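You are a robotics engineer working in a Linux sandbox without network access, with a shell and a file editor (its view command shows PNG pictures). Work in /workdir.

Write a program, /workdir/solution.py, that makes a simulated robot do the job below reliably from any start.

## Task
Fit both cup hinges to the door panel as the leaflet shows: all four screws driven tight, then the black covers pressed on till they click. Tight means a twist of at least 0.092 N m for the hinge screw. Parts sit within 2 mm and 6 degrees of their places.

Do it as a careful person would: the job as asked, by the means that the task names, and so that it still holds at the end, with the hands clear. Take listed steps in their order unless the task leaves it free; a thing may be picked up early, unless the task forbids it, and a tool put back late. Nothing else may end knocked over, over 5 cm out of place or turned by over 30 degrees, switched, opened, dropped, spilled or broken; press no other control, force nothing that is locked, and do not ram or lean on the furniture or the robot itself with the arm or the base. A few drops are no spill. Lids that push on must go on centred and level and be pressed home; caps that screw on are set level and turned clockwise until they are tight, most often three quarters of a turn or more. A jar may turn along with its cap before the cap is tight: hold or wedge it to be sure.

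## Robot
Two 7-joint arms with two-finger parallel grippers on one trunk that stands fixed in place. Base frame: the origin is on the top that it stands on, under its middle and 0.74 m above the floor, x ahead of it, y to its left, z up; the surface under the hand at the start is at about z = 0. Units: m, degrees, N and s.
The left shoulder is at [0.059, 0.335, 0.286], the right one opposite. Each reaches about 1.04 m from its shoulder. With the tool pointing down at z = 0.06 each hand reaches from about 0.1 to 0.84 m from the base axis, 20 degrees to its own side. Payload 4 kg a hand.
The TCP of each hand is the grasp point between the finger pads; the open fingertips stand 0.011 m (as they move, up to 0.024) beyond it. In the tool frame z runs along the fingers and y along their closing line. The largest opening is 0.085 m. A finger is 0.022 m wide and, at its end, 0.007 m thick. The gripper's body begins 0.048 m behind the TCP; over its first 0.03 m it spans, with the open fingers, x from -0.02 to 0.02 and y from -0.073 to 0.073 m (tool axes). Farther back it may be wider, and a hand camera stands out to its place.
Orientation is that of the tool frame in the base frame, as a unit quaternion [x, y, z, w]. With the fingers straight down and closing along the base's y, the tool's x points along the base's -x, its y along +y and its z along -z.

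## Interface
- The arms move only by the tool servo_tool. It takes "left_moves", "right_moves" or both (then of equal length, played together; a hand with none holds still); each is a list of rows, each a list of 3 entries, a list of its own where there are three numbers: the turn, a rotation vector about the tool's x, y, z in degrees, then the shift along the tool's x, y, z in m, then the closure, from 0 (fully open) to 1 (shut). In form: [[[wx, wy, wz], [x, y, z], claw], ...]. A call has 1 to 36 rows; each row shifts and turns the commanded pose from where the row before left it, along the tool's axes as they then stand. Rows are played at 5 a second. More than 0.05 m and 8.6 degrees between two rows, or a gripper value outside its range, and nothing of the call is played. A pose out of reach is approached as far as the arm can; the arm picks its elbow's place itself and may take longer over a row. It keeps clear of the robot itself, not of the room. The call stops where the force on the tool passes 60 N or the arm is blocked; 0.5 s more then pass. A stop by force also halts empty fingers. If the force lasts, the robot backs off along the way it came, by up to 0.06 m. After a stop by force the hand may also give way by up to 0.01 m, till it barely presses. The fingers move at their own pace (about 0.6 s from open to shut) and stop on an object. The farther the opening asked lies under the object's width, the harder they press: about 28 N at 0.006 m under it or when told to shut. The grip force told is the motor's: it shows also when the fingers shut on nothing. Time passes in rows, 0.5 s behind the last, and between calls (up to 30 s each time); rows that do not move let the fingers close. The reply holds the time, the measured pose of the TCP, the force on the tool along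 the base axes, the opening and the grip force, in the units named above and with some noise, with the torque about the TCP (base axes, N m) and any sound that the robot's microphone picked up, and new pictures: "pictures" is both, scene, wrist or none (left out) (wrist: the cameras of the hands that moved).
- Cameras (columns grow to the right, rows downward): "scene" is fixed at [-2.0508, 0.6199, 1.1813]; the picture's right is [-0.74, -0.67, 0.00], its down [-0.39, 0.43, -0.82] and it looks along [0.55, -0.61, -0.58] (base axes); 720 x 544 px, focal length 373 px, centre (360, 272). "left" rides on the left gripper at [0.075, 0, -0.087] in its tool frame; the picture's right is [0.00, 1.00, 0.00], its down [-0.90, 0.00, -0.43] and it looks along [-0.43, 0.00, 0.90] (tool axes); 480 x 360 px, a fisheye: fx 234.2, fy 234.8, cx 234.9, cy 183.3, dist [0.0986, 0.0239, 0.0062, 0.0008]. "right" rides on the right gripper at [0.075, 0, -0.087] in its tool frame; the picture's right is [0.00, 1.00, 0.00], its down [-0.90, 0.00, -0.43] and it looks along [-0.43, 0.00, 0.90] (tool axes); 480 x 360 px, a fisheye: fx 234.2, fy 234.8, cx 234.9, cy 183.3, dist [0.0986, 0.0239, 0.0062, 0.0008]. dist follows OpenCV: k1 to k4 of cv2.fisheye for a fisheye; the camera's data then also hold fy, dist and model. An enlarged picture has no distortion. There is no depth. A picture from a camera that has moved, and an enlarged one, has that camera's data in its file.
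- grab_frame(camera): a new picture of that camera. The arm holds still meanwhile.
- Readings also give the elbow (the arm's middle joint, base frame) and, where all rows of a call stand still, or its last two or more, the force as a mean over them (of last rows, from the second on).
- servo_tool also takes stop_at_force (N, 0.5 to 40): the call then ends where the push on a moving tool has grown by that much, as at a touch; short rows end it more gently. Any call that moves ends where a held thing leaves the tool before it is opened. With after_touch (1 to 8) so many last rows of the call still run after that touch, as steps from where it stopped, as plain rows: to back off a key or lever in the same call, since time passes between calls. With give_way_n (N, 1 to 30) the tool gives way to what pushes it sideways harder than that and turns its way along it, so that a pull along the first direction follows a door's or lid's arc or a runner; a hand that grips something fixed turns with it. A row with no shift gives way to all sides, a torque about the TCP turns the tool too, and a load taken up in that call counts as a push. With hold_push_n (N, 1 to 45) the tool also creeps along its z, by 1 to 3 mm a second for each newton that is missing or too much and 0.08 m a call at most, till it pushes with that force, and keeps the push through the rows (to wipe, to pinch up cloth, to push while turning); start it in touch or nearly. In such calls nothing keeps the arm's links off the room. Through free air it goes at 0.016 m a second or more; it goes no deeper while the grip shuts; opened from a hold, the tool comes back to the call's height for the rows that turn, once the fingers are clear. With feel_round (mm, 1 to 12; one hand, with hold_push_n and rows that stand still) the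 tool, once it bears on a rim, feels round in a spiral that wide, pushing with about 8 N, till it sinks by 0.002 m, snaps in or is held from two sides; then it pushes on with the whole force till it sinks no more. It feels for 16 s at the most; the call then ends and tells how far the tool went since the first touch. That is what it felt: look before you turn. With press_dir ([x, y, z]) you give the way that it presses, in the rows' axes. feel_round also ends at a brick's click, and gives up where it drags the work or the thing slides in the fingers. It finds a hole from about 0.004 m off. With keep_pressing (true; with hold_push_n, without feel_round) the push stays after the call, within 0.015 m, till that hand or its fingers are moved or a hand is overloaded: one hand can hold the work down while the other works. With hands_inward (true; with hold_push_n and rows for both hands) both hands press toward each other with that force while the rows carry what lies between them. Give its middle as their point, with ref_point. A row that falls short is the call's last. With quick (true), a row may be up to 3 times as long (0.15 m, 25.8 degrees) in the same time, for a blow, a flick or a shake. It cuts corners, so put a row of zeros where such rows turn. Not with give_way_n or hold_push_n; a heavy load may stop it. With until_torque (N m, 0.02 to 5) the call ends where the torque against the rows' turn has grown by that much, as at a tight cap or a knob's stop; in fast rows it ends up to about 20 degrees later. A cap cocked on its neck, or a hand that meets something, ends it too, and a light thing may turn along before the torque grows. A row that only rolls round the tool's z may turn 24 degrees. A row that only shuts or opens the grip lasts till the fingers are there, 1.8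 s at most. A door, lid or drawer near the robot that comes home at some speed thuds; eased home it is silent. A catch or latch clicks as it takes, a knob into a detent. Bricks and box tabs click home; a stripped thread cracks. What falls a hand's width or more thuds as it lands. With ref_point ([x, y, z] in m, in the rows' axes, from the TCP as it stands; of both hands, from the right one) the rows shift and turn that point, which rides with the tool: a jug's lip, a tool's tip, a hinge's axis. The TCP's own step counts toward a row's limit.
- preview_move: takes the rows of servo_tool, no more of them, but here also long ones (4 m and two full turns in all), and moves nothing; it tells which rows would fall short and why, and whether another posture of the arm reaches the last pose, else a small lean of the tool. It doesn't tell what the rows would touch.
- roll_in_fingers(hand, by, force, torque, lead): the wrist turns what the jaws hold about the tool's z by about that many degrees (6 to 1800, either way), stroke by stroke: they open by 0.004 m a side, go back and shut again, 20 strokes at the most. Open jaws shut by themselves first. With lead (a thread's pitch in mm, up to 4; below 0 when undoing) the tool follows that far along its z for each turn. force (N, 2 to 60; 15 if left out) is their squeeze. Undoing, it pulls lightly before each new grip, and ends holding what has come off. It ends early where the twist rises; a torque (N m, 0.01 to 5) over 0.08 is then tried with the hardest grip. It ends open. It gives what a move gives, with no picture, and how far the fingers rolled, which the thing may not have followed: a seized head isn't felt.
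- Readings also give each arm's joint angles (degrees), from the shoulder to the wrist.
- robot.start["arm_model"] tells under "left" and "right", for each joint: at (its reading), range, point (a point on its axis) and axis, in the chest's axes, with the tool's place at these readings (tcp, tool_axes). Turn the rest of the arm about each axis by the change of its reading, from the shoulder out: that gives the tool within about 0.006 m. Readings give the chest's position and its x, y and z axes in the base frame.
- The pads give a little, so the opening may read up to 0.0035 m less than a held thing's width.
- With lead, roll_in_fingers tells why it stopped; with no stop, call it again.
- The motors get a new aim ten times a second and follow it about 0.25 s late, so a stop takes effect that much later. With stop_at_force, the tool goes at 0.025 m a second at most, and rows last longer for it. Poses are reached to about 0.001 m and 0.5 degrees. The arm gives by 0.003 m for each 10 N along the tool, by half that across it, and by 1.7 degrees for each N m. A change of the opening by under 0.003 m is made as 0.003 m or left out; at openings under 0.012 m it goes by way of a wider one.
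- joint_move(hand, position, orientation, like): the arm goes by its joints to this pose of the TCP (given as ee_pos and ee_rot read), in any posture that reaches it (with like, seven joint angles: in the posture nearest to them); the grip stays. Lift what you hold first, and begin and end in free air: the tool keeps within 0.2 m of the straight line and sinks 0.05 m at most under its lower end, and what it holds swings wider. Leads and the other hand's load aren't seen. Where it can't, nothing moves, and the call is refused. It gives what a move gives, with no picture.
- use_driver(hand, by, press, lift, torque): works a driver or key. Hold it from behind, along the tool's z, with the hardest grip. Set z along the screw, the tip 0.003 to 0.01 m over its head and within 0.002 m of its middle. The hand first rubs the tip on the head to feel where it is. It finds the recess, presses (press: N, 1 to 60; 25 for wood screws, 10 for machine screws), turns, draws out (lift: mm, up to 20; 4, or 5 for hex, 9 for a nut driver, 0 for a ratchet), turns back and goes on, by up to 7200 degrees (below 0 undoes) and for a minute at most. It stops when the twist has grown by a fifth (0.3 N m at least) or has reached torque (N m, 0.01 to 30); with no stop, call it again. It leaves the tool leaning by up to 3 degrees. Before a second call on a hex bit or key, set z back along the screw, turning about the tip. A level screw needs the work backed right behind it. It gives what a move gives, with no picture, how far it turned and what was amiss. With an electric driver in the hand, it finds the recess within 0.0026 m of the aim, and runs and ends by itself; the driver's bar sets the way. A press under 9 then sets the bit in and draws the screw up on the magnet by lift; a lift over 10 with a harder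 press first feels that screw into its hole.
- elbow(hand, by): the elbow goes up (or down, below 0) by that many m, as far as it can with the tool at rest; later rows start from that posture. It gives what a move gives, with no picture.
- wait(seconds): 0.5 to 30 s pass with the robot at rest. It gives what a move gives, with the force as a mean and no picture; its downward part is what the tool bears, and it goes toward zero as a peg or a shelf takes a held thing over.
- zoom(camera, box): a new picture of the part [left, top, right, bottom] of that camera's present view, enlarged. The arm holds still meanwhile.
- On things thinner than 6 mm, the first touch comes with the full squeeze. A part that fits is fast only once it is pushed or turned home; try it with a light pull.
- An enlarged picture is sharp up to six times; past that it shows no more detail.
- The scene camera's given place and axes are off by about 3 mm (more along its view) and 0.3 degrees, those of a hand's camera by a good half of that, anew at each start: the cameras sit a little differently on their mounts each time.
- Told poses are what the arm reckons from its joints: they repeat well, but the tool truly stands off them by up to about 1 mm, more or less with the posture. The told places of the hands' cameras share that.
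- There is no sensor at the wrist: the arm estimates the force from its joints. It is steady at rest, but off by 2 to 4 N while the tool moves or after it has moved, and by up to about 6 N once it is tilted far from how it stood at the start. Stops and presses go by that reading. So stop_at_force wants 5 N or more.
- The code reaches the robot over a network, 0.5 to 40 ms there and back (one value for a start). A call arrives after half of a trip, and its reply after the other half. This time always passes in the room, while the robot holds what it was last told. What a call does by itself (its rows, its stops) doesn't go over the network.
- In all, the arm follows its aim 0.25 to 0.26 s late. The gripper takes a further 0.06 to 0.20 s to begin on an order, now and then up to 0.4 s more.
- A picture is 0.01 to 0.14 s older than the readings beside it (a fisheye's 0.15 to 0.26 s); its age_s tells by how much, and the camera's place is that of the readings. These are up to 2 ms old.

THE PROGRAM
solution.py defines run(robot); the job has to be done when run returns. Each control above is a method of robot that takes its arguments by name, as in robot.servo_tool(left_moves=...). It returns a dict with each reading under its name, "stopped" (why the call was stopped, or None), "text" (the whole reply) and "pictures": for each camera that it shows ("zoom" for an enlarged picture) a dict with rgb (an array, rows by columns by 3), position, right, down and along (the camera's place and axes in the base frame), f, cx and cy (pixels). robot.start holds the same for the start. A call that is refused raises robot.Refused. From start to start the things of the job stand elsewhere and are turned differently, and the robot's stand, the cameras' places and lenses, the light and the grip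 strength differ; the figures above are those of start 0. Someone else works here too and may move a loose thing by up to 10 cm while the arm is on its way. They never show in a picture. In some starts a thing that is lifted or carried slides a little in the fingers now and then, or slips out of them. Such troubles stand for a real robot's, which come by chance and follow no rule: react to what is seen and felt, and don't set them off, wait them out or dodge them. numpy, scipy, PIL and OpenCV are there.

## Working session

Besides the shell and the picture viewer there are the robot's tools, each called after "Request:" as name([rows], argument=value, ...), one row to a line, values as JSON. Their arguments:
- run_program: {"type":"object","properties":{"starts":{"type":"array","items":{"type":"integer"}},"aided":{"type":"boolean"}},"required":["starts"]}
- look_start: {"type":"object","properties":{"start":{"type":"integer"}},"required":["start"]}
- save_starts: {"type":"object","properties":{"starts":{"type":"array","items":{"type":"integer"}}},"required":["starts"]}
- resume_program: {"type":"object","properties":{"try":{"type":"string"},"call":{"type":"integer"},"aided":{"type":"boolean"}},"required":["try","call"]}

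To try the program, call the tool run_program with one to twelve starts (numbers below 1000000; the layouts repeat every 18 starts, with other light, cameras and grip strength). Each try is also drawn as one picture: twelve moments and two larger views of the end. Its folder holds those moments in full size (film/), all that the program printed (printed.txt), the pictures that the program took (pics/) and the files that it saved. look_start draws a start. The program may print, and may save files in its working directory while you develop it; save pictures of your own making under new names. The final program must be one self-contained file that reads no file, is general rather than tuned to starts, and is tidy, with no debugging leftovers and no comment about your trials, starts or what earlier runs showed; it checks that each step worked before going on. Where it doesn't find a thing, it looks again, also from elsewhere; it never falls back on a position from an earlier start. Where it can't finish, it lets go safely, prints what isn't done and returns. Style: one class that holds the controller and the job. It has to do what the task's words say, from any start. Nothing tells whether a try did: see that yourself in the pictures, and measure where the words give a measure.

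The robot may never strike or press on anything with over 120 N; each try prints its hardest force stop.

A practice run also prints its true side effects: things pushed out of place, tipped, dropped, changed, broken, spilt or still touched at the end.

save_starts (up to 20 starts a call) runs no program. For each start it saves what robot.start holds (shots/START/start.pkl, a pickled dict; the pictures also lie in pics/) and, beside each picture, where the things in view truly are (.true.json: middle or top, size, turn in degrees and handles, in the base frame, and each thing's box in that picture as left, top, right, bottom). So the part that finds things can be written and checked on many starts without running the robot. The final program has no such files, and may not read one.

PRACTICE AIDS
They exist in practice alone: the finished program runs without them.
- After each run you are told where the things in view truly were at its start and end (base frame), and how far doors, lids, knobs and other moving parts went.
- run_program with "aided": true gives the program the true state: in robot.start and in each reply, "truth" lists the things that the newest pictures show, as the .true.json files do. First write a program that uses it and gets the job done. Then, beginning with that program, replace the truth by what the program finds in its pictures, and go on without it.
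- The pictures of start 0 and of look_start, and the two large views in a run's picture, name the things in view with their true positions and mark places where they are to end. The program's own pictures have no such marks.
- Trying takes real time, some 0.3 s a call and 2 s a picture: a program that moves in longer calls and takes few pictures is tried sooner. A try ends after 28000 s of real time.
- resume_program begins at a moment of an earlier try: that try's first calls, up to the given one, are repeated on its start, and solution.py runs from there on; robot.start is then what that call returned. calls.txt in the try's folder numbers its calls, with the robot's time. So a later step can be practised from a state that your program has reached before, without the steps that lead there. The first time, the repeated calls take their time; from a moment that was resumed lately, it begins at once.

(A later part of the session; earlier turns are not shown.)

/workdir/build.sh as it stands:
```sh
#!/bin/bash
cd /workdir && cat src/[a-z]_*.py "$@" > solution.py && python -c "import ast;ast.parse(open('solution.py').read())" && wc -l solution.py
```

```bash
cd /workdir && cat fake.py && cat dev/log.py && cat mkres.py && cat fk.sh
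```

```text
# kinematic stand-in for the robot with perfect sight: exercises the planner only
import sys,pickle,time,glob,types
exec(compile(open('/workdir/solution.py').read().split('# ======== development')[0],'solution.py','exec'))
np.set_printoptions(precision=3,suppress=True,linewidth=170)
class Fake:
    class Refused(Exception): pass
    def __init__(s,start):
        s.start=start; s.state={k:v for k,v in start.items() if k not in('pictures',)}; s.arms={h:arm_model(start,h) for h in HANDS}
        s.q={h:np.radians(start[h+'_joint angles']) for h in HANDS}; s.width=0; s.t=0
    def reply(s,stopped=None):
        for h in HANDS:
            f=forward(s.arms[h],s.q[h][None])[0][0]; s.state[h+'_ee_pos']=f[:3,3].tolist(); s.state[h+'_ee_rot']=Rotation.from_matrix(f[:3,:3]).as_quat().tolist(); s.state[h+'_joint angles']=np.degrees(s.q[h]).tolist()
        s.state['time']=s.t
        return dict(s.state,stopped=stopped,heard='click snap')
    def servo_tool(s,left_moves=None,right_moves=None,**k):
        h='left' if left_moves else 'right'; rows=left_moves or right_moves; a=s.arms[h]
        f=forward(a,s.q[h][None])[0][0]; F=[]
        for w,t,c in rows:
            assert np.linalg.norm(w)<=8.6 and np.linalg.norm(t)<=.05,(w,t)
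            d=placed(t); d[:3,:3]=Rotation.from_rotvec(w,degrees=True).as_matrix(); f=f@d; F.append(f)
        q,_,m=follow(a,s.q[h][None],np.array(F+[f])[None]); s.q[h]=q[0,-1]; s.t+=len(rows)/5+.5
        sl=np.degrees(np.minimum(q-a.limits[:,0],a.limits[:,1]-q)).min()
        if sl<1: print('   LIMIT',h,np.degrees(s.q[h]).round())
        s.state[h+'_opening']=max(.085*(1-c),s.width if c==1 else 0); return s.reply()
    def preview_move(s,**k): return {}
    def wait(s,**k): return s.reply()
    def solve(s,h,f,q):
        s.q[h]=follow(s.arms[h],np.radians(q)[None],np.array([f]*8)[None])[0][0,-1]; return s.reply()
    def joint_move(s,hand,position,orientation,like):
        print('   joint_move',hand,np.degrees(s.q[hand]).round(),np.round(s.state[hand+'_ee_pos'],2)); f=placed(position); f[:3,:3]=Rotation.from_quat(orientation).as_matrix(); return s.solve(hand,f,np.array(like,float))
    def elbow(s,hand,by):
        a=s.arms[hand]; q=s.q[hand]; f=forward(a,q[None])[0][0]
        for _ in range(150):
            _,J,pl=forward(a,q[None]); n=np.linalg.svd(J[0])[2][-1]*.03
            c=max((q+n,q-n),key=lambda x:forward(a,x[None])[2][0,3,2])
            c=follow(a,c[None],f[None,None])[0][0,-1]
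            if forward(a,c[None])[2][0,3,2]<=pl[0,3,2] or np.minimum(c-a.limits[:,0],a.limits[:,1]-c).min()<.05: break
            q=c
        if V: print('   elbow',np.degrees(s.q[hand]).round(),np.degrees(q).round())
        s.q[hand]=q; return s.reply()
def world(n):
    import lay
    T=lay.things(n)
    if n<9: T+=[t for v in pickle.load(open(f'runs/016_start{36+n}/views.pkl','rb')) for t in v['truth']]
    if glob.glob(f'truth/{n}.pkl'): T=pickle.load(open(f'truth/{n}.pkl','rb'))
    return list({(t['name'],tuple(np.round(t['centre'][:2],2))):t for t in T}.values())
class Blind(HingeFitter):
    def calibrate(s): pass
    def overview(s): print('   look',s.hand[0],tool_pose(s.tool()).round(2)) if V else 0
    def tiles(s,p): return []
    def T(s,name): return [t for t in s.truth if t['name'].startswith(name)]
    def find_panel(s,spots):
        s.look_over(spots[0]); t=s.T('lamin')[0]; s.panel=s.panel or s.add(PANEL,placed((*t['centre'][:2],0),t['yaw']+90)); return []
    def find_furnishings(s,views):
        w=np.array([*s.T('plywood')[0]['centre'][:2],0]); L=s.T('door hinges'); L=np.array([*L[0]['centre'][:2],0]) if L else w+(.15,.435,0)
        s.add(LEAFLET,placed(L-(.0965,0,0),0,36.2)); s.add(RACK,placed(w-(.087,0,0))); s.add(SCREW_BLOCK,placed(w+(-.277,.435,0)))
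        s.block=s.add(BLOCK,placed(w+(-.042,.653,0))); s.driver=s.add(DRIVER,s.block.frame@DRIVER.rest); s.add(HAND_TOOLS,s.block.frame)
        s.wall.frame=placed((L[0]+.0935,0,0)); s.unseen.frame=placed((0,w[1]-.1,0))
    def find_parts(s,tiles,hinges):
        if s.loose(COVER): return
        for t in s.T('cup hinge')[:2]: s.add(HINGE,placed((*t['centre'][:2],0),t['yaw']+90))
        for t in s.T('hinge cover')[:2]: s.add(COVER,placed((*t['centre'][:2],0),t['yaw']+90))
        for t in s.T('hinge screw')[:4]: s.add(SCREW,placed((*t['centre'][:2],0.01*(t['centre'][2]>.01)),t['yaw']+180)@SCREW.rest)
        while len(s.loose(SCREW))<4: s.add(SCREW,placed((.2,s.panel.frame[1,3]-.2-.03*len(s.loose(SCREW)),0))@SCREW.rest)
    def locate(s,thing): thing.examined=True; return True
    def locate_driver(s): return True
    def locate_load(s): return True
    def locate_panel(s,seat): pass
    def locate_screw(s,hole): return hole.screw is not None
    def closeup(s,*a): pass
    def take(s,o):
        s.robot.width=o.grasp.width
        print('  take',o.thing.model.name,(o.thing.frame[:2,3]*1000).round(),o.hand[0],'pose',tool_pose(o.stops[0][0])[3:].round(),'->',tool_pose(o.stops[1][0])[3:].round(),'cost %.1f'%o.total,'RELAY' if len(o.goal.way)==2 else '','%.0fs'%(time.process_time()-T0)) if V or o.total>6 else s.line.append(o.thing.model.name[0]+o.hand[0]+'*'*(len(o.goal.way)==2))
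        return super().take(o)
    def feel(s,height,force=8,step=4*MM):
        if s.load:
            m=s.load.thing.model; z=(s.tool()@s.load.hold)[2,3]; height=max(height,{HINGE:.0065,SCREW:.0224 if (s.tool()@s.load.hold)[2,2]<.9 else .0313,DRIVER:.006,COVER:.018}[m]-z)
        return super().feel(height,force,step)
    def call(s,name,**k):
        if name=='use_driver': s.rise(-.019); return s.state
        return super().call(name,**k)
refine=lambda m,f,*a,**k:(f,1.0)
match=lambda m,f,*a,**k:(f,1.0)
best_fit=lambda fits:(l:=list(fits))[len(l)//2]
V=len(sys.argv)==2
import builtins
_last=['',0]
def print(*a):
    t=' '.join(map(str,a))
    if t.startswith('Not done'): t='Not done'
    if t==_last[0]: _last[1]+=1; return
    if _last[1]: builtins.print('      x',_last[1]+1)
    _last[:]=t,0; builtins.print(t)
for n in map(int,sys.argv[1:]):
    T0=time.process_time(); r=Fake(pickle.load(open(f'shots/{n}/start.pkl','rb'))); j=Blind(r); j.truth=world(n); j.line=[]
    print('layout',n); j.run(); print('  ',' '.join(j.line),'sim %.0f cpu %.0f'%(r.t,time.process_time()-T0))


# ======== development harness (not part of the final program)
import pickle, time, functools, traceback, os
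_LOG = open('log.txt', 'w'); _T0 = time.time(); _J = [None]; _N = [0, 0]
TIME_LIMIT = 2600
HINGE1, HINGE2, HINGE3, HINGE4, HINGE5, HINGE6 = HINGES[1:]
def _w(*a):
    t = _J[0].state.get('time', 0) if _J[0] else 0
    _LOG.write('%6.1f c%-4d ' % (t, _N[0]) + ' '.join(str(x) for x in a) + '\n'); _LOG.flush()
def _d(f): return '(%.1f %.1f %.1f|%.1f %.1f %.1f)' % (*(f[:3, 3] * 1000), *Rotation.from_matrix(f[:3, :3]).as_euler('ZYX', degrees=True))
def _p(f): return '(%.1f %.1f %.1f|%.0f %.0f)' % (*(f[:3, 3] * 1000), *tool_pose(f)[3:])
def _name(m): return next((k for k, v in globals().items() if v is m and k.isupper()), 'joined')
_CTX = []; _QUIET = ('grip', 'choose', 'feel', 'hover', 'travel', 'insert', 'note')
def _wrap(name):
    f = getattr(HingeFitter, name)
    @functools.wraps(f)
    def g(self, *a, **k):
        _J[0] = self; _CTX.append(name); t = time.time()
        if name not in _QUIET: _w('>' * len(_CTX), name, self.hand[0], *[getattr(x, 'name', '') for x in a if isinstance(x, Item)])
        try: r = f(self, *a, **k)
        except Trouble as e:
            if not hasattr(e, 'said'): e.said = 1; _w('!! TROUBLE in', name, ':', e)
            raise
        finally: _CTX.pop()
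        if name == 'choose': _w('   choose', len(a[0]), 'finite', sum(o.cost < np.inf for o in a[0]), '->', r and (r.hand, round(r.total, 2), [_p(s[0]) for s in r.stops]), '%.1fs' % (time.time() - t))
        if name == 'travel': _w('   at', self.hand[0], _p(self.tool()), 'J', self.reading('joint angles').round().astype(int).tolist())
        if name in ('feel', 'hover'): _w('  ', name, r, _p(self.tool()), 'F', self.reading('force').tolist(), 'load', self.load and _d(self.tool() @ self.load.hold))
        if name in ('take', 'locate_load') and self.load: _w('   hold', r, _d(self.load.hold), 'off', _d(inverse(self.load.grasp.hold) @ self.load.hold), 'open', self.reading('opening'), 'grip', self.state.get(self.hand + '_finger_force'))
        if name in ('locate', 'locate_driver', 'locate_screw', 'locate_load', 'take') and not r: _w('!! FALSE from', name)
        if name == 'locate_screw' and r: _w('   screw seat', _d(inverse(self.flange(a[0].cup, a[0].y)) @ a[0].screw.seat))
        if name == 'grip' and a[0] == 0: _w('   shut to', self.reading('opening'), _p(self.tool()))
        if name == 'calibrate': _w('   mount', _d(self.mount[self.hand]))
        if name == 'find_parts':
            for th in self.things[3:]:
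                if th.model.name: _w('    thing', _name(th.model), _d(th.frame), round(float(th.score), 2), '?' * (not th.certain), 'fitted' * (th.seat is not None))
        return r
    setattr(HingeFitter, name, g)
for _n in '''grip calibrate park travel choose feel hover insert look_at find find_furnishings find_parts survey search locate locate_driver locate_panel locate_load locate_screw
 fetch shove take bring set_down put_aside fit_hinge stand_screw drive_screw withdraw return_driver fit_cover release start_afresh let_go press press_from_above'''.split(): _wrap(_n)
_call0 = HingeFitter.call
def _call(self, name, **k):
    _J[0] = self; r = _call0(self, name, **k); _N[0] += 1
    if name in ('zoom', 'grab_frame'):
        pic = r['pictures']['zoom' if name == 'zoom' else k['camera']]
        _N[1] += 1; tr = [t for t in r.get('truth', []) or []]
        rec = dict(n=_N[1], call=_N[0], ctx=list(_CTX), hand=self.hand, tool=self.tool(), opening=float(self.reading('opening')), cam=self.tool() @ self.mount[self.hand], truth=tr,
                   pic={**pic, 'rgb': cv2.imencode('.jpg', np.ascontiguousarray(np.asarray(pic['rgb'], np.uint8)[..., ::-1]), [cv2.IMWRITE_JPEG_QUALITY, 97, cv2.IMWRITE_JPEG_SAMPLING_FACTOR, cv2.IMWRITE_JPEG_SAMPLING_FACTOR_444])[1]},
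                   hold=self.load and self.load.hold.copy(), load=self.load and _name(self.load.thing.model), things=[(_name(t.model), t.frame.copy(), None if t.seat is None else t.seat.copy()) for t in self.things])
        with open('views.pk', 'ab') as f: pickle.dump(rec, f)
        if _CTX and _CTX[-1] not in ('survey', 'search', 'calibrate', 'find'):
            _w('   view', _N[1], [(t['name'].split()[-1], *[round(c * 1000) for c in t['centre']], t.get('yaw'), t.get('tilt')) for t in tr if any(s in t['name'] for s in ('hinge screw', 'cup hinge', 'cover', 'laminated', 'tool block')) or t['name'] == 'electric cross screwdriver'] if tr else '')
    elif name == 'preview_move':
        if f'{self.hand} hand would fall short' in r: _w('!! preview', r['text'][:200].replace('\n', ' '))
    elif r.get('stopped') or r.get('heard') or name not in ('servo_tool', 'wait') or (_CTX and _CTX[-1] in ('withdraw', 'press')):
        _w('   *', name, 'stop:', (r.get('stopped') or '')[:90], 'heard:', r.get('heard'), 'turned', r.get('turned'), _p(self.tool()), 'F', self.reading('force').tolist(), 'T', self.reading('wrist_torque').tolist(), 'open', self.reading('opening'))
        if name == 'use_driver': _w('   text', r['text'][:100].replace('\n', ' '), {a: b for a, b in r.items() if not a.startswith(('left', 'right', 'chest', 'text', 'pictures', 'truth'))})
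    return r
HingeFitter.call = _call
_DEPTH = [0]
def _wrapf(name):
    f = globals()[name]
    def g(*a, **k):
        _DEPTH[0] += 1
        try: r = f(*a, **k)
        finally: _DEPTH[0] -= 1
        if not _DEPTH[0] and _CTX and _CTX[-1] not in ('find_parts',) and r[0] is not None:
            m = _name(a[0]) if isinstance(a[0], Item) else 'ORANGE'
            _w('   fit', 'v%d' % _N[1], name, m, _d(r[0]), '%.2f' % r[1], 'from', _d(a[1]) if isinstance(a[1], np.ndarray) and a[1].shape == (4, 4) else '')
            with open('fits.pk', 'ab') as o: pickle.dump(dict(n=_N[1], ctx=list(_CTX), model=m, frame=r[0], score=r[1], guess=a[1] if isinstance(a[1], np.ndarray) else None), o)
        return r
    globals()[name] = g
for _n in ('refine', 'match', 'sweep', 'orange_handle', 'best_guess', 'match_askew', 'leaning_screw'): _wrapf(_n)
_glitter0 = glitter
def glitter(*a):
    r = _glitter0(*a); _w('   glitter %.3f' % r); return r
_run0 = run
def run(robot):
    try: _run0(robot)
    except Exception: _w(traceback.format_exc()); print(traceback.format_exc()[-120:])
    _w('END real', round(time.time() - _T0), 'cpu', round(time.process_time()))
    print('sim', _J[0].state.get('time'), 'real', round(time.time() - _T0), 'calls', _N)
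# mkres.py RUN CALL : writes dev/resume.py that restores what the run knew at that call (no load held)
from lib import *
import base64
R=[r for r in views(sys.argv[1]).values() if r['call']<=int(sys.argv[2])]; r=R[-1]
mount={q['hand']:inverse(q['tool'])@q['cam'] for q in R}
ARM=json.loads(json.dumps(pickle.load(open(f'shots/{int(sys.argv[1].split("start")[1])%18}/start.pkl','rb'))['arm_model'],default=lambda a:a.tolist()))
things=[(m,f.tolist(),None if s is None else s.tolist()) for m,f,s in r['things']]
open('dev/resume.py','w').write(f'''

_THINGS={things!r}
_MOUNT={ {k:v.tolist() for k,v in mount.items()}!r}
_init0=HingeFitter.__init__
def _init(self,robot):
    start=dict(robot.start)
    start.setdefault('arm_model',{ARM!r})
    start['pictures']={{h:robot.grab_frame(camera=h)['pictures'][h] for h in HANDS}}
    class P:
        def __getattr__(s,k): return start if k=='start' else getattr(robot,k)
    _init0(self,P())
    self.mount={{k:np.array(v) for k,v in _MOUNT.items()}}; self.hand={r['hand']!r}; self.awake=True; self.things=[]
    for h in HANDS: self.claw[h]=float(np.clip(1-self.reading('opening',h)/0.085,0,1))
    for m,f,s in _THINGS:
        t=self.add(globals()[m],np.array(f),0.3); t.seat=None if s is None else np.array(s)
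        if m in('STAND','WALL','UNSEEN','PANEL','DRIVER','BLOCK'): setattr(self,m.lower(),t)
        if s is not None:
            cup=self.cups[int(t.seat[1,3]>0)]
            if m=='HINGE': cup.hinge=t; cup.seat=turned(cup.seat,heading(t.seat[:3,0]))
            if m=='COVER': cup.cover=t
            if m=='SCREW':
                hole=min(self.holes,key=lambda h:abs(self.flange(h.cup,h.y)[1,3]-t.seat[1,3])); hole.screw=t; hole.tight=hole.driven=t.seat[2,3]<0.024
    _J[0]=self
    {sys.argv[3] if len(sys.argv)>3 else 'pass'}
HingeFitter.__init__=_init
''')
print([(m,desc(f),s is not None) for m,f,s in r['things'] if m[:5] in('HINGE','COVER','SCREW')],r['hand'],r['load'],r['call'])
#!/bin/bash
cd /workdir; ./build.sh dev/log.py >/dev/null
timeout 570 python fake.py 0 1 2 3 4 5 6 7 8 > /tmp/f1.txt 2>&1 & timeout 570 python fake.py 9 10 11 12 13 14 15 16 17 > /tmp/f2.txt 2>&1; wait; cat /tmp/f1.txt /tmp/f2.txt | cut -c1-160
```

```bash
cd /workdir && cat src/e_room.py && cat src/a_geometry.py
```

```text
# ---------------------------------------------------------------- room to move

def hand_spheres(opening):
    """Spheres (x, y, z, radius) in the tool's frame that fill the fingers, wrist and camera."""
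    half, end = opening / MM / 2, pad_end(opening) / MM
    finger = [(x, half + 3.5, end - back, 3.5) for x in (-7.5, 0, 7.5) for back in (3.5, 11, 19, 27)]
    finger += [(0, half + 8, end - 32, 10), (0, half + 18, end - 48, 15), (0, half / 2 + 8, end - 62, 20),
               (0, half / 2 + 40, -72, 16)]
    body = [(0, 0, -100, 39), (0, 0, -130, 42), (0, 0, -165, 45), (0, 0, -200, 45), (0, 0, -235, 45),
            (0, 0, -270, 46), (0, 0, -310, 50), (82, 0, -102, 25), (50, 0, -125, 25)]
    return np.array(finger + [(x, -y, z, radius) for x, y, z, radius in finger] + body) * MM


def load_spheres(model, hold):
    """Points all over a held thing's boxes, as spheres in the tool's frame."""
    points = [point for low, high in model.boxes for point in
              product(*[np.linspace(a, b, int((b - a) / 0.025) + 2) for a, b in zip(low, high)])]
    return np.column_stack([apply(hold, points), np.zeros(len(points))])


def carried(frames, spheres):
    """The spheres of a tool at each of its frames."""
    centres = spheres[:, :3] @ frames[..., :3, :3].swapaxes(-1, -2) + frames[..., None, :3, 3]
    return np.concatenate([centres, np.broadcast_to(spheres[:, 3:], centres.shape[:-1] + (1,))], -1)


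def link_spheres(shoulder, elbow, wrist):
    """Spheres along the upper arm and the forearm."""
    centres = np.stack([a + (b - a) * part for a, b in ((shoulder, elbow), (elbow, wrist))
                        for part in (0.4, 0.6, 0.8, 1.0)], -2)
    return np.concatenate([centres, np.full(centres.shape[:-1] + (1,), 0.048)], -1)


def boxes_of(things):
    return [(shifted(thing.frame, thing.frame[:3, :3] @ (low + high) / 2), (high - low) / 2)
            for thing in things for low, high in thing.model.boxes]


def gaps(spheres, boxes, margin):
    """How far each sphere is from the nearest box; boxes over margin below it don't count."""
    flat = spheres.reshape(-1, 4)
    result, lowest = np.full(len(flat), 1.0), flat[:, 2] - flat[:, 3] - margin
    for frame, half in boxes:
        near = np.flatnonzero(lowest < frame[2, 3] + np.abs(frame[2, :3]) @ half)
        outside = np.abs((flat[near, :3] - frame[:3, 3]) @ frame[:3, :3]) - half
        distance = np.linalg.norm(np.maximum(outside, 0), axis=1) + np.minimum(outside.max(1, initial=-1), 0)
        result[near] = np.minimum(result[near], distance - flat[near, 3])
    return result.reshape(spheres.shape[:-1])


def screened(point, eye, boxes, margin):
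    """Whether one of the boxes, grown by the margin, holds a point or hides it from the eye."""
    bodies = [np.column_stack([np.vstack([np.eye(3), -np.eye(3)]), -np.tile(half + margin, 2)]) @ inverse(frame)
              for frame, half in boxes]
    return hidden(point[None], eye, bodies)[0]


def strain(arm, frames, spheres, boxes):
    """The cost of each row of tool frames for an arm with its elbow up: infinite where one of them
    is out of reach or has no room, and high near the limits of the joints."""
    upper, fore, last = arm.lengths
    wrist = frames[..., :3, 3] - last * frames[..., :3, 2]
    reach, along = np.linalg.norm(wrist - arm.shoulder, axis=-1, keepdims=True), unit(wrist - arm.shoulder)
    foot = np.minimum((upper ** 2 - fore ** 2 + reach ** 2) / (2 * reach), upper)
    elbow = arm.shoulder + along * foot + unit(UP - along * along[..., 2:]) * np.sqrt(upper ** 2 - foot ** 2)
    forearm = np.einsum('...i,...ij', unit(wrist - elbow), frames[..., :3, :3])
    bend, roll, reach = np.degrees(np.arccos(forearm[..., 2])), np.abs(heading(forearm)), reach[..., 0]
    cost = (((reach - 0.5) / 0.22) ** 4 + (np.maximum(roll - 135, 0) / 30) ** 2
            + (np.maximum(np.abs(bend - 62) - 35, 0) / 18) ** 2)
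    cost = np.where((reach > 0.26) & (reach < 0.715) & (bend < 120), cost, np.inf).max(1)
    near = np.isfinite(cost)
    spheres = np.concatenate([carried(frames[near], spheres), link_spheres(arm.shoulder, elbow[near], wrist[near])], 2)
    gap = gaps(spheres, boxes + arm.fence, 0).min((1, 2), initial=1)
    cost[near] += np.where(gap < 0, np.inf, 3 * np.maximum(1 - gap / (8 * MM), 0) ** 2)
    return cost


def path(centre, start, goal, height, bend, haste, count):
    """Tool poses from start to goal: up to the height, across, and down again. With bend they go
    round the centre, with haste the tool hangs straight on the way. The first and the last five
    are on the upright legs."""
    ends = np.array([start, goal])
    ends[:, 2] = np.maximum(ends[:, 2], height)
    across, offsets = np.linspace(*ends, count + 1), ends[:, :2] - centre[:2]
    part = np.linspace(0, 1, count + 1) ** (1 + haste)
    across[:, 4] = start[4] * part[::-1] + goal[4] * part
    if bend:
        radius = np.linspace(*np.linalg.norm(offsets, axis=1), count + 1)
        angle = np.radians(np.linspace(*heading(offsets), count + 1))
        across[:, :2] = centre[:2] + (radius * [np.cos(angle), np.sin(angle)]).T
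    return np.vstack([np.linspace(start, ends[0], 6)[:-1], across, np.linspace(ends[1], goal, 6)[1:]])


def route(arm, joints, start, goal, spheres, boxes):
    """The best way between two tool frames that keeps the arm inside its limits and clear of
    the boxes: its frames, its cost and the joint angles at its end. None if there is no way.
    Wrist and links that are near a box at the start need only come no nearer."""
    start, goal = tool_pose(start), tool_pose(goal)
    turn = wrap(goal[3] - start[3])
    for winding in (turn, turn - np.copysign(360, turn)):
        goal[3] = start[3] + winding
        count = int(max(np.linalg.norm(goal[:3] - start[:3]) / 0.025, np.linalg.norm(goal[3:] - start[3:]) / 7.5)) + 1
        poses = np.array([path(arm.shoulder, start, goal, min(start[2], goal[2]) + rise, bend, haste, count)
                          for rise in (0, 0.025, 0.06, 0.12, 0.2, 0.3) for bend in (True, False)
                          for haste in ((0, 2) if max(abs(start[4]), abs(goal[4])) > 30 and count > 8 else (0,))])
        frames = tool_frames(poses)
        angles, places, misses = follow(arm, np.tile(joints, (len(poses), 1)), frames)
        slack = np.degrees(np.minimum(angles - arm.limits[:, 0], arm.limits[:, 1] - angles)).min(2)
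        able = (slack >= min(3, slack[0, 0] - 0.5)).all(1) & (misses[:, 1:] < 0.01).all(1)
        if not able.any():
            continue
        frames, angles, slack = frames[able], angles[able], slack[able]
        links = link_spheres(arm.shoulder, places[able][..., 3, :], places[able][..., 5, :])
        body = np.concatenate([carried(frames, spheres), links], 2)
        gap = gaps(body, boxes + arm.fence, 0.025)
        margins = np.minimum(np.minimum(np.arange(count + 1), np.arange(count, -1, -1)) + 1, 4) * 3 * MM
        needed = np.concatenate([[min(gap[0, 0].min() - MM, 0)] * 5, margins, [0] * 5])[:, None]
        needed = np.where(body[0, 0, :, 3] > 0.03, np.minimum(needed, gap[0, 0] - MM), needed)
        cost = (np.linalg.norm(np.diff(frames[..., :3, 3], axis=1), axis=2).sum(1)
                + 0.05 * np.abs(np.diff(angles, axis=1)).sum((1, 2))
                + 0.5 * np.maximum(1 - gap[:, 5:-5].min((1, 2)) / 0.025, 0)
                + np.maximum(1 - slack[:, 5:].min(1) / 20, 0) ** 2 + 2 * np.maximum(1 - slack[:, -1] / 25, 0) ** 2
                + (angles[:, -1, 2] / 1.5) ** 4 + 3 * np.clip(1 - angles[:, 5:, 5].min(1) / 0.4, 0, 1) ** 2)
        cost[(gap < needed).any((1, 2))] = np.inf
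        if np.isfinite(cost.min()):
            return Item(frames=frames[cost.argmin()], cost=cost.min(), joints=angles[cost.argmin(), -1])
    return None


# ---------------------------------------------------------------- ways to hold the parts

def grasp(model, point, yaw, pitch, spot, width, opening, cost, final=True):
    """A hold in which a point of the resting part, given from its place on the table, lies at a
    spot of the tool. Only a final one serves to fit the part; the others can set it aside."""
    hold = placed(spot) @ inverse(tool_frames([*point, yaw, pitch])) @ model.rest
    return Item(hold=hold, spot=np.array(spot), width=width * MM, opening=opening * MM, cost=cost, final=final)


def low_spot(depth, pitch, width, aside=0):
    """The spot of the pads that lies depth over their lowest point: at their end or corner."""
    inset = depth / (abs(np.sin(np.radians(pitch))) + np.cos(np.radians(pitch)))
    return np.array([-np.sign(pitch) * (11 - inset) if pitch else aside, 0, pad_end(width * MM) / MM - inset]) * MM


PITCHES = (0, 20, -20, 40, -35, 60)
HEAD = SCREW.rest[:3, 3]

# A part is approached from and lifted to its hover. In the fingers it is looked at in its details
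# (point, size); it may have slid down by its play, swung between the pads, and moved with its freedom.
vars(HINGE).update(hover=0.065, details=[((0, 0, 0.008), 0.05)], play=0.046, swing=28, freedom='xyzY', grasps=[
    grasp(HINGE, (POST_X * MM, 0, 0.042), yaw + skew, pitch, (0, 0, 0.01), width, 38,
          abs(yaw) / 150 + abs(pitch) / 25 + abs(skew) / 8, not skew)
    for yaw, width in ((0, 16.9), (90, 12.7), (-90, 12.7), (180, 16.9)) for pitch in PITCHES for skew in (0, -22, 22)])
vars(COVER).update(hover=0.04, details=[((0, 0, 0.006), 0.04)], play=0.008, swing=0, freedom='xyzY', grasps=[
    grasp(COVER, UP * 5 * MM, yaw + skew, pitch, low_spot(3.5 if pitch else 3, pitch, width), width,
          width + 19 + abs(skew) / 4, abs(pitch) / 40 + abs(skew) / 10, width == 66 and not pitch)
    for yaw, width in ((0, 66), (90, 23), (-90, 23), (180, 66)) for pitch in PITCHES
    for skew in ((0,) if width == 66 else (0, -25, 25))])
vars(DRIVER).update(
    hover=0.09, details=[((0, 0, 0.06), 0.05), ((0, 0, 0.205), 0.04)], play=0.024, swing=0, freedom='xyzXY',
    grasps=[grasp(DRIVER, UP * 0.205, yaw, 0, (-2 * MM, 0, 0), 42, 72, 0) for yaw in (0, 180)])
vars(SCREW).update(hover=0.03, details=[(SCREW.middle, 0.02)], play=0.004, swing=0, freedom='yzX', grasps=[
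    *[grasp(SCREW, HEAD, 0, pitch, low_spot(3.9, pitch, 8.9), 8.9, 20, abs(pitch - 62) / 20) for pitch in (54, 62, 70)],
    *[grasp(SCREW, HEAD, yaw, 0, low_spot(3.6, 0, 8.9, aside), 8.9, 18, 0.4, False)
      for yaw in (0, 180) for aside in (-7, 7)],
    *[grasp(SCREW, HEAD, yaw + skew, pitch, low_spot(3.6, pitch, 8.9), 8.9, 18 + abs(skew) / 5,
            abs(pitch) / 40 + (skew / 22) ** 2, False)
      for yaw in (0, 180) for pitch in PITCHES for skew in (0, -15, 15, -30, 30, -45, 45)],
    *[grasp(SCREW, UP * 3.5 * MM, yaw + skew, pitch, low_spot(3, pitch, 16.5), 16.5, 27,
            2 + abs(pitch) / 30 + abs(skew) / 6, False)
      for yaw in (-90, 90) for pitch in PITCHES[:5] for skew in (0, -12, 12, -25, 25)]])


def fallen_hinge(pitch, face):
    """A hinge that has tipped over, so that a face of its post is on top. It is taken by the post."""
    model = lying(HINGE, pitch, (face, 0, 35), size=0.065, hover=0.05)
    post = apply(model.rest, (POST_X * MM, 0, 0.045))
    model.grasps = [grasp(model, post, yaw, lean, low_spot(5, lean, 16.9), 16.9, 34, 0.3 - abs(lean) / 200)
                    for yaw in (0, 180) for lean in (0, 25, -25, 45, -45, 60)]
    return model


# A fallen hinge lies flat on one of two sides, or with one of its ends up on something.
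HINGES = [HINGE] + [fallen_hinge(pitch + tilt, face) for tilt in (0, 15, -15)
                    for pitch, face in ((91, 3.65), (-109.5, 16.35))]

# A cover goes on within about a millimetre of its place; these offsets are tried in turn.
COVER_AIMS = np.array([(x - 0.4, y, 0) for y in (0, 1.2, -1.2) for x in (0, -1.2, 1.2)]) * MM
"""Fits two cup hinges, four screws and two covers to a door panel."""
from functools import lru_cache
from itertools import groupby, product
from types import SimpleNamespace

import cv2
import numpy as np
from scipy import ndimage, optimize, spatial
from scipy.spatial.transform import Rotation

HANDS = ('left', 'right')
SIDE = {'left': 1.0, 'right': -1.0}
UP = np.array([0.0, 0.0, 1.0])
MM = 0.001
TIME_LIMIT = 5000  # seconds, after which no further step is begun


class Item(SimpleNamespace):
    """A plain record that equals only itself."""
    __eq__, __ne__, __hash__ = object.__eq__, object.__ne__, object.__hash__


class Trouble(Exception):
    """A step went wrong; it may be tried again."""


# ---------------------------------------------------------------- geometry

def unit(v):
    return v / np.maximum(np.linalg.norm(v, axis=-1, keepdims=True), 1e-12)


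def wrap(angle):
    return (angle + 180.0) % 360.0 - 180.0


def heading(v):
    return np.degrees(np.arctan2(v[..., 1], v[..., 0]))


def direction(angle):
    return np.array([np.cos(np.radians(angle)), np.sin(np.radians(angle)), 0.0])


def placed(position=(0, 0, 0), yaw=0.0, pitch=0.0, roll=0.0):
    """The 4 x 4 frame at a position, turned about z, then its own y, then its own x."""
    frame = np.eye(4)
    frame[:3, :3] = Rotation.from_euler('ZYX', [yaw, pitch, roll], degrees=True).as_matrix()
    frame[:3, 3] = position
    return frame


def inverse(frame):
    return np.linalg.inv(frame)


def apply(frame, points):
    return np.asarray(points) @ frame[:3, :3].T + frame[:3, 3]


def shifted(frame, shift):
    """The frame moved by a shift; rows of shifts give rows of frames."""
    step = np.zeros(np.shape(shift)[:-1] + (4, 4))
    step[..., :3, 3] = shift
    return frame + step


def turned(frame, yaw):
    """The frame turned about the upright line through its origin."""
    return placed(frame[:3, 3], yaw) @ shifted(frame, -frame[:3, 3])


def difference(first, second):
    """The distance and the angle between two frames."""
    step = inverse(first) @ second
    return np.linalg.norm(step[:3, 3]), np.degrees(Rotation.from_matrix(step[:3, :3]).magnitude())


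def alike(first, second, distance, angle):
    """Whether two frames differ by less than a distance and an angle."""
    return max(np.divide(difference(first, second), (distance, angle))) < 1


def between(first, second, step, turn=7.5):
    """Frames in even steps from after the first up to the second."""
    distance, angle = difference(first, second)
    twist = Rotation.from_matrix(second[:3, :3] @ first[:3, :3].T).as_rotvec()
    parts = np.linspace(0, 1, int(max(distance / step, angle / turn)) + 2)[1:, None]
    frames = first + parts[..., None] * (second - first)
    frames[:, :3, :3] = Rotation.from_rotvec(parts * twist).as_matrix() @ first[:3, :3]
    return list(frames)


def tool_frames(poses):
    """Frames of tool poses (x, y, z, yaw, pitch). At zero yaw and pitch the fingers point down
    and close along y, and the camera is on the -x side; a positive pitch lifts the camera."""
    poses = np.asarray(poses, float)
    yaw, pitch = np.radians(poses[..., 3]), np.radians(poses[..., 4])
    cy, sy, cp, sp = np.cos(yaw), np.sin(yaw), np.cos(pitch), np.sin(pitch)
    frames = np.zeros(poses.shape[:-1] + (4, 4))
    frames[..., :3, 0] = np.stack([-cy * cp, -sy * cp, sp], -1)
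    frames[..., :3, 1] = np.stack([-sy, cy, 0 * cy], -1)
    frames[..., :3, 2] = np.stack([-cy * sp, -sy * sp, -cp], -1)
    frames[..., :3, 3] = poses[..., :3]
    frames[..., 3, 3] = 1
    return frames


def tool_pose(frame):
    """The pose (x, y, z, yaw, pitch) nearest to a tool frame."""
    yaw = heading(frame[:3, 1]) - 90
    pitch = np.degrees(np.arctan2(frame[2, 0], -frame[2, 2]))
    return np.array([*frame[:3, 3], wrap(yaw), pitch])


# ---------------------------------------------------------------- arm model

def arm_model(start, hand):
    told, chest = start['arm_model'][hand], np.array(start['chest position'])
    axes = np.array(start['chest axes'])
    tool = np.eye(4)
    tool[:3, :3] = (np.array(told['tool_axes']) @ axes).T
    tool[:3, 3] = np.array(told['tcp']) @ axes + chest
    points = np.array(told['point']) @ axes + chest
    lengths = np.linalg.norm(np.diff([*points[1::2], tool[:3, 3]], axis=0), axis=1)
    return Item(at=np.radians(told['at']), limits=np.radians(told['range']), points=points, tool=tool,
                axes=unit(np.array(told['axis']) @ axes), shoulder=points[1], lengths=lengths)


def forward(arm, joints):
    """Tool frames, Jacobians and joint places for rows of joint angles."""
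    turn, shift = np.tile(np.eye(3), (len(joints), 1, 1)), np.zeros((len(joints), 3))
    places, axes = [], []
    for point, axis, angle in zip(arm.points, arm.axes, (joints - arm.at).T):
        places.append(turn @ point + shift)
        axes.append(turn @ axis)
        cross = np.cross(np.eye(3), axis)
        angle = angle[:, None, None]
        turn = turn @ (np.eye(3) + np.sin(angle) * cross + (1 - np.cos(angle)) * (cross @ cross))
        shift = places[-1] - turn @ point
    frames = np.tile(np.eye(4), (len(joints), 1, 1))
    frames[:, :3, :3] = turn @ arm.tool[:3, :3]
    frames[:, :3, 3] = turn @ arm.tool[:3, 3] + shift
    places, axes = np.stack(places, 1), np.stack(axes, 1)
    sweep = np.cross(axes, frames[:, None, :3, 3] - places)
    return frames, np.concatenate([sweep, axes], 2).transpose(0, 2, 1), places


def follow(arm, joints, frames):
    """Predicts how the servo takes the arm along paths (path, step, 4, 4).
    Gives the joint angles, the joint places and the miss at every step."""
    angles, places, misses = [], [], []
    for aim in frames.transpose(1, 0, 2, 3):
        for _ in range(2):
            now, jacobian, place = forward(arm, joints)
            twist = 0.5 * np.cross(now[:, :3, :3], aim[:, :3, :3], axis=1).sum(2)
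            error = np.concatenate([aim[:, :3, 3] - now[:, :3, 3], twist], 1)
            square = jacobian @ jacobian.transpose(0, 2, 1) + 1e-4 * np.eye(6)
            step = jacobian.transpose(0, 2, 1) @ np.linalg.solve(square, error[..., None])
            joints = joints + np.clip(step[..., 0], -0.5, 0.5)
        angles.append(joints)
        places.append(place)
        misses.append(np.linalg.norm(error[:, :3], axis=1))
    return np.stack(angles, 1), np.stack(places, 1), np.stack(misses, 1)
```

```bash
cd /workdir && sed -i 's/^    def closeup(s,\*a): pass/    def closeup(s,*a): pass\n    def shove(s,t):\n        a=t.frame[:2,3]*1000; s.robot.width=.009; r=super().shove(t); print("  shove",r,a.round(),(t.frame[:2,3]*1000).round(),s.hand); return r/' fake.py && (timeout 500 python fake.py 0 > /tmp/f1.txt 2>&1 & timeout 500 python fake.py 10 > /tmp/f2.txt 2>&1; wait); grep -v "look\|elbow" /tmp/f1.txt | cut -c1-150;  grep -v "look\|elbow" /tmp/f2.txt | cut -c1-150
```

```text
layout 0
  take hinge [ 303. -138.] l pose [-26.   0.] -> [90.  0.] cost 1.4  4s
  take hinge [408. -87.] l pose [94.  0.] -> [90.  0.] cost 1.5  6s
  take screw [78. 73.] r pose [13. 20.] -> [-120.   20.] cost 5.5 RELAY 14s
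  take screw [ 189. -200.] l pose [51.  0.] -> [150.   0.] cost 2.1 RELAY 21s
  take screw [106. -28.] l pose [166. -20.] -> [150. -20.] cost 5.4 RELAY 24s
  shove False [90. 32.] [90. 32.] left
Trying to set the right screw of the right hinge: no way to take the screw was found.
  take screw [255. 202.] r pose [-30.  62.] -> [-30. -17.] cost 3.0  30s
  take screw [255.  22.] r pose [-30.  62.] -> [  0. -17.] cost 1.3  32s
  take screw [292. 110.] r pose [-120.   -0.] -> [-30.  -0.] cost 1.9 RELAY 39s
  take screw [255. 202.] r pose [-30.  62.] -> [  0. -17.] cost 0.7  40s
  take screw [90. 32.] r pose [-6. 20.] -> [30. 20.] cost 5.6 RELAY 46s
  take screw [298. 200.] r pose [-60.  54.] -> [  0. -25.] cost 1.5  47s
  take driver [380. 333.] l pose [-180.    0.] -> [30.  0.] cost 1.7  48s
  take cover [  98. -130.] l pose [86.  0.] -> [0. 0.] cost 4.4  50s
  take cover [ 490. -203.] r pose [-34.   0.] -> [-150.    0.] cost 5.1 RELAY 55s
  take cover [250. 115.] r pose [-60.   0.] -> [0. 0.] cost 3.2  56s
    sim 738 cpu 56
layout 10
  take hinge [ 400. -195.] r pose [73.  0.] -> [6. 0.] cost 1.9  2s
  take hinge [ 556. -211.] r pose [-151.    0.] -> [6. 0.] cost 1.6  4s
  take cover [ 278. -180.] l pose [157. -20.] -> [150. -20.] cost 1.2 RELAY 10s
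  take screw [130. 139.] r pose [62.  0.] -> [-45.   0.] cost 2.3 RELAY 16s
  take screw [ 198. -171.] l pose [28.  0.] -> [60.  0.] cost 0.9 RELAY 21s
  take screw [154. -49.] l pose [-45.  54.] -> [  6. -25.] cost 3.0  22s
  shove True [ 287. -191.] [ 263. -195.] left
  take screw [327. 144.] r pose [-30.  62.] -> [  6. -17.] cost 2.5  27s
  take screw [382. -33.] l pose [-120.   62.] -> [ 36. -17.] cost 3.9  30s
  take screw [ 263. -195.] l pose [157.  -0.] -> [120.  -0.] cost 1.1 RELAY 37s
  take screw [382. -22.] r pose [120.  62.] -> [-24. -17.] cost 3.7  39s
  take driver [430. 283.] l pose [-180.    0.] -> [36.  0.] cost 1.9  40s
  take cover [218. -55.] l pose [113.   0.] -> [6. 0.] cost 3.9  43s
  take cover [331.  57.] l pose [150.   0.] -> [6. 0.] cost 3.7  44s
    sim 726 cpu 44
```

```bash
cd /workdir && cat lg.sh; grep -n "c3[4-9][0-9] " runs/041_start132/log.txt | cut -c1-220 | grep -v "fit v\|glitter" | head -70; python mkres.py 041_start132 380
```

```text
#!/bin/bash
# lg.sh RUN [from] [to] : condensed log
f=$(ls -d /workdir/runs/$1*|head -1)/log.txt
grep -v -E 'thing SCREW.* 0\.0[0-9] ' $f | grep -v -e 'thing PANEL' -e 'thing LEAF' -e 'thing RACK' -e 'thing SCREW_B' -e 'thing BLOCK' -e 'thing DRIVER' -e ' view ' -e 'look_at' -e ' choose ' -e '> release' -e '> locate' -e 'refine PANEL' -e 'sweep' -e '> park' -e '\* elbow' -e '> fetch' -e '> bring' -e '> take' -e '> withdraw' -e '\* servo_tool stop:  heard: None' -e ' text ' | awk -v a=${2:-0} -v b=${3:-99999} '$1>=a && $1<=b' | sed -e 's/stopped in row/row/; s/the force on the tool changed by as much as was asked; the//; s/heard: None//; s/turned None//; s/  */ /g; s/ from (.*//; s/ T \[.*//; s/\* servo_tool stop: row . of .*(/* (/' | cut -c1-${W:-170}
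456: 521.6 c340  >> locate_panel r
457: 521.6 c341     view 83 [('panel', 355, 64, 9, -86.0, 0), ('hinge', 427, 155, 44, -85.0, 3), ('hinge', 440, -14, 44, -86.0, 3), ('screw', 431, -38, 26, 177.0, 0), ('screw', 353, -25, 21, 159.0, 79), ('screw', 427, 7,
458: 521.6 c342     view 84 [('panel', 355, 64, 9, -86.0, 0), ('hinge', 427, 155, 44, -85.0, 3), ('hinge', 440, -14, 44, -86.0, 3), ('screw', 431, -38, 26, 177.0, 0), ('screw', 353, -25, 21, 159.0, 79), ('screw', 427, 7,
462: 521.6 c342  >> locate_screw r the left screw of the right hinge
463: 521.6 c343     view 85 [('panel', 355, 64, 9, -86.0, 0), ('hinge', 427, 155, 44, -85.0, 3), ('hinge', 440, -14, 44, -86.0, 3), ('screw', 353, -25, 21, 159.0, 79), ('screw', 427, 7, 26, 174.0, 0), ('cover', 131, -156
466: 521.6 c343     screw seat (-0.5 0.4 13.8|0.0 0.0 0.0)
467: 521.6 c343  > stand_screw r the right screw of the left hinge
468: 521.6 c343  >> fetch r screw
469: 521.6 c343  >>> look_at r
470: 521.6 c343     choose 302 finite 302 -> ('right', np.float64(0.68), ['(396.6 -28.0 75.1|0 17)']) 0.3s
471: 527.5 c347     at r (396.5 -28.1 74.9|-0 17) J [14, 51, -38, 88, 20, 63, 125]
472: 527.5 c347  >>> locate r 
473: 527.5 c348     view 86 [('panel', 355, 64, 9, -86.0, 0), ('hinge', 427, 155, 44, -85.0, 3), ('hinge', 440, -14, 44, -86.0, 3), ('screw', 353, -25, 21, 159.0, 79), ('screw', 427, 7, 26, 174.0, 0), ('cover', 131, -156
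478: 529.9 c349     * elbow stop:  heard: None turned None (397.0 -27.8 75.4|-0 17) F [0.5, -2.7, 0.9] T [0.21, 0.29, 0.12] open 0.0157
479: 529.9 c349     choose 31 finite 31 -> ('left', np.float64(3.89), ['(341.5 -42.9 69.6|-121 62)', '(424.8 98.8 74.4|35 -17)']) 0.6s
480: 529.9 c349  >>> take r 
481: 529.9 c349  >>>> park r
482: 541.1 c353     at r (270.0 -628.7 349.8|125 0) J [-31, 7, 28, 92, -3, 82, 4]
483: 551.6 c357     at l (341.6 -42.7 69.6|-121 62) J [81, 70, 10, 64, 31, 95, -144]
484: 551.6 c357  >>>> locate l 
485: 551.6 c358     view 87 [('panel', 355, 64, 9, -86.0, 0), ('hinge', 427, 155, 44, -85.0, 3), ('hinge', 440, -14, 44, -86.0, 3), ('screw', 353, -25, 21, 159.0, 79), ('screw', 427, 7, 26, 174.0, 0), ('cover', 131, -156
490: 555.5 c360     feel False (341.9 -44.1 41.7|-121 62) F [2.3, -2.0, 1.4] load None
491: 557.9 c362     shut to 0.0087 (342.2 -43.4 39.3|-120 62)
492: 559.6 c363     hold True (-8.1 0.0 21.3|180.0 -17.0 180.0) off (-0.1 0.0 0.2|0.0 0.0 0.0) open 0.0087 grip 36.9
493: 559.6 c363  >> bring l
494: 559.6 c363     choose 11 finite 11 -> ('left', np.float64(1.24), ['(424.9 98.9 74.2|35 -17)']) 0.6s
495: 569.0 c366     at l (425.2 99.5 74.4|34 -17) J [8, 49, -56, 112, 69, 62, 43]
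496: 569.0 c366  >> locate_load l
497: 569.0 c367     view 88 [('panel', 355, 64, 9, -86.0, 0), ('hinge', 427, 155, 44, -85.0, 3), ('hinge', 440, -14, 44, -86.0, 3), ('screw', 436, 107, 51, -13.0, 2), ('screw', 427, 7, 26, 174.0, 0), ('cover', 131, -156,
499: 569.0 c367     hold True (-8.1 0.1 21.3|180.0 -17.0 -178.8) off (-0.1 0.1 0.3|0.0 -0.0 1.2) open 0.0087 grip 36.4
500: 569.0 c367  >> locate_panel l
501: 569.0 c368     view 89 [('panel', 355, 64, 9, -86.0, 0), ('hinge', 427, 155, 44, -85.0, 3), ('hinge', 440, -14, 44, -86.0, 3), ('screw', 436, 107, 51, -13.0, 2), ('screw', 427, 7, 26, 174.0, 0), ('cover', 131, -156,
502: 569.0 c369     view 90 [('panel', 355, 64, 9, -86.0, 0), ('hinge', 427, 155, 44, -85.0, 3), ('hinge', 440, -14, 44, -86.0, 3), ('screw', 436, 107, 51, -13.0, 2), ('screw', 427, 7, 26, 174.0, 0), ('cover', 131, -156,
506: 573.2 c371     feel False (406.3 124.5 53.6|35 -17) F [2.9, 2.8, -0.3] load (418.0 132.2 35.7|35.0 -0.1 -0.3)
507: 574.3 c372     hover True (406.7 124.4 53.8|35 -17) F [2.0, 2.4, -0.3] load (418.3 132.2 35.8|34.9 0.2 0.1)
508: 577.4 c373     * servo_tool stop: stopped in row 13 (left hand): the force on the tool changed by as much as was asked; the  heard: None turned None (407.0 124.5 48.0|35 -17) F [3.3, 1.9, -0.7] T [-0.33, 0.42, 0.09]
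509: 578.5 c374     feel True (407.0 124.5 48.0|35 -17) F [3.2, 1.9, -0.8] load (418.6 132.3 30.0|34.9 0.1 0.1)
510: 578.5 c374  >> release l
511: 583.3 c377  >> locate_panel l
512: 583.3 c378     view 91 [('panel', 355, 64, 9, -86.0, 0), ('hinge', 427, 155, 44, -86.0, 3), ('hinge', 440, -15, 44, -86.0, 3), ('screw', 418, 132, 25, -12.0, 0), ('screw', 427, 7, 26, 174.0, 0), ('cover', 131, -156,
513: 583.3 c379     view 92 [('panel', 355, 64, 9, -86.0, 0), ('hinge', 427, 155, 44, -86.0, 3), ('hinge', 440, -15, 44, -86.0, 3), ('screw', 418, 132, 25, -12.0, 0), ('screw', 427, 7, 26, 174.0, 0), ('cover', 131, -156,
517: 583.3 c379  >> locate_screw l the right screw of the left hinge
518: 583.3 c380     view 93 [('panel', 355, 64, 9, -86.0, 0), ('hinge', 427, 155, 44, -86.0, 3), ('hinge', 440, -15, 44, -86.0, 3), ('screw', 418, 132, 25, -12.0, 0), ('screw', 427, 7, 26, 174.0, 0), ('cover', 131, -156,
521: 583.3 c380     screw seat (-0.7 -1.0 13.8|-0.0 0.0 0.0)
522: 583.3 c380  > stand_screw l the left screw of the left hinge
523: 583.3 c380  >> fetch l screw
524: 583.3 c380  >>> look_at l
525: 586.6 c381     * elbow stop:  heard: None turned None (425.3 99.8 74.1|34 -17) F [2.5, -0.4, -1.4] T [-0.24, 0.37, 0.08] open 0.0157
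526: 586.6 c381     choose 256 finite 256 -> ('left', np.float64(0.74), ['(288.3 -21.8 64.6|0 5)']) 0.3s
527: 589.5 c383     at l (288.6 -22.0 65.3|0 5) J [27, 44, -41, 106, 32, 45, 95]
528: 589.5 c383  >>> locate l 
529: 589.5 c384     view 94 [('panel', 355, 64, 9, -86.0, 0), ('hinge', 427, 155, 44, -86.0, 3), ('hinge', 440, -15, 44, -86.0, 3), ('screw', 251, -17, 3, -154.0, 79), ('screw', 418, 132, 25, -12.0, 0), ('screw', 427, 7,
534: 591.9 c385     * elbow stop:  heard: None turned None (288.8 -22.2 65.0|0 5) F [2.5, 2.5, -0.9] T [-0.6, 0.33, 0.19] open 0.0157
535: 591.9 c385     choose 0 finite 0 -> None 0.0s
536: 591.9 c385     choose 0 finite 0 -> None 0.0s
537: 591.9 c385  !! TROUBLE in fetch : no way to take the screw was found
538: 591.9 c385  > stand_screw l the left screw of the left hinge
539: 591.9 c385  >> fetch l screw
540: 591.9 c385  >>> look_at l
541: 591.9 c385     choose 254 finite 254 -> ('left', np.float64(0.94), ['(218.5 -16.5 64.6|-180 5)']) 0.5s
542: 605.0 c389     at l (218.3 -16.4 64.2|-180 5) J [97, 35, 39, 121, -32, 32, -36]
543: 605.0 c389  >>> locate l 
544: 605.0 c390     view 95 [('panel', 355, 64, 9, -86.0, 0), ('hinge', 427, 155, 44, -86.0, 3), ('hinge', 440, -15, 44, -86.0, 3), ('screw', 251, -17, 3, -154.0, 79), ('screw', 418, 132, 25, -12.0, 0), ('screw', 427, 7,
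553: 608.0 c391     * elbow stop:  heard: None turned None (218.2 -16.6 64.4|-180 5) F [3.9, 0.3, -0.8] T [-0.27, 0.51, 0.04] open 0.0157
554: 608.0 c391     choose 0 finite 0 -> None 0.0s
555: 608.0 c391     choose 164 finite 164 -> ('left', np.float64(10.83), ['(250.5 -17.8 57.2|-168 -20)', '(292.9 151.3 74.7|-145 -20)']) 0.4s
556: 608.0 c391  >>> take l 
557: 616.6 c396     at l (250.6 -17.6 57.0|-168 -20) J [52, 39, 6, 108, -29, 48, -36]
558: 618.0 c397  >>>> locate l 
559: 618.0 c398     view 96 [('panel', 355, 64, 9, -86.0, 0), ('hinge', 427, 155, 44, -86.0, 3), ('hinge', 440, -15, 44, -86.0, 3), ('screw', 251, -17, 3, -154.0, 79), ('screw', 418, 132, 25, -12.0, 0), ('screw', 427, 7,
[('SCREW_BLOCK', ([193.27, 64.22, 0.0], [0.0, 0.0, 0.0]), False), ('HINGE', ([437.94, -13.09, 5.92], [4.5, 3.0, 0.0]), True), ('HINGE', ([425.28, 156.44, 5.92], [4.7, 3.0, 0.0]), True), ('COVER', ([131.63, -155.51, 0.0], [-62.2, 0.0, 0.0]), False), ('COVER', ([339.51, -204.45, 0.0], [-40.0, 0.0, 0.0]), False), ('SCREW', ([430.6, -36.15, 31.26], [4.5, 0.0, 0.0]), True), ('SCREW', ([253.5, 208.1, 4.4], [0.0, 79.0, 0.0]), False), ('SCREW', ([111.0, -179.9, 4.4], [0.0, 79.0, 0.0]), False), ('SCREW', ([158.91, -132.28, 4.4], [0.0, 79.0, 0.0]), False), ('SCREW', ([272.0, -90.4, 4.4], [0.0, 79.0, 0.0]), False), ('SCREW', ([374.79, -186.39, 14.4], [0.0, 79.0, 0.0]), False), ('SCREW', ([426.79, 8.99, 31.26], [4.5, 0.0, 0.0]), True), ('SCREW', ([170.6, -147.51, 14.4], [0.0, 79.0, 0.0]), False), ('SCREW', ([359.5, -172.4, 4.4], [0.0, 79.0, 0.0]), False), ('SCREW', ([418.27, 133.28, 30.76], [4.7, 0.0, 0.0]), True), ('SCREW', ([260.91, -21.28, 4.4], [0.0, 79.0, 0.0]), False)] left None 380
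```

```bash
cd /workdir && python mkres.py 041_start132 380 "self.things=[t for t in self.things if not (t.model is SCREW and t.seat is None and abs(t.frame[0,3]-.261)+abs(t.frame[1,3]+.021)>.005)]; self.steps_left=lambda f=self.steps_left:[s for s in f() if s[0].startswith('set')]; globals().update(TIME_LIMIT=1000)" >/dev/null && ./build.sh dev/log.py dev/resume.py; ls runs | tail -5
```

```text
1934 solution.py
041_start131
041_start132
041_start133
041_start134
041_start135
```

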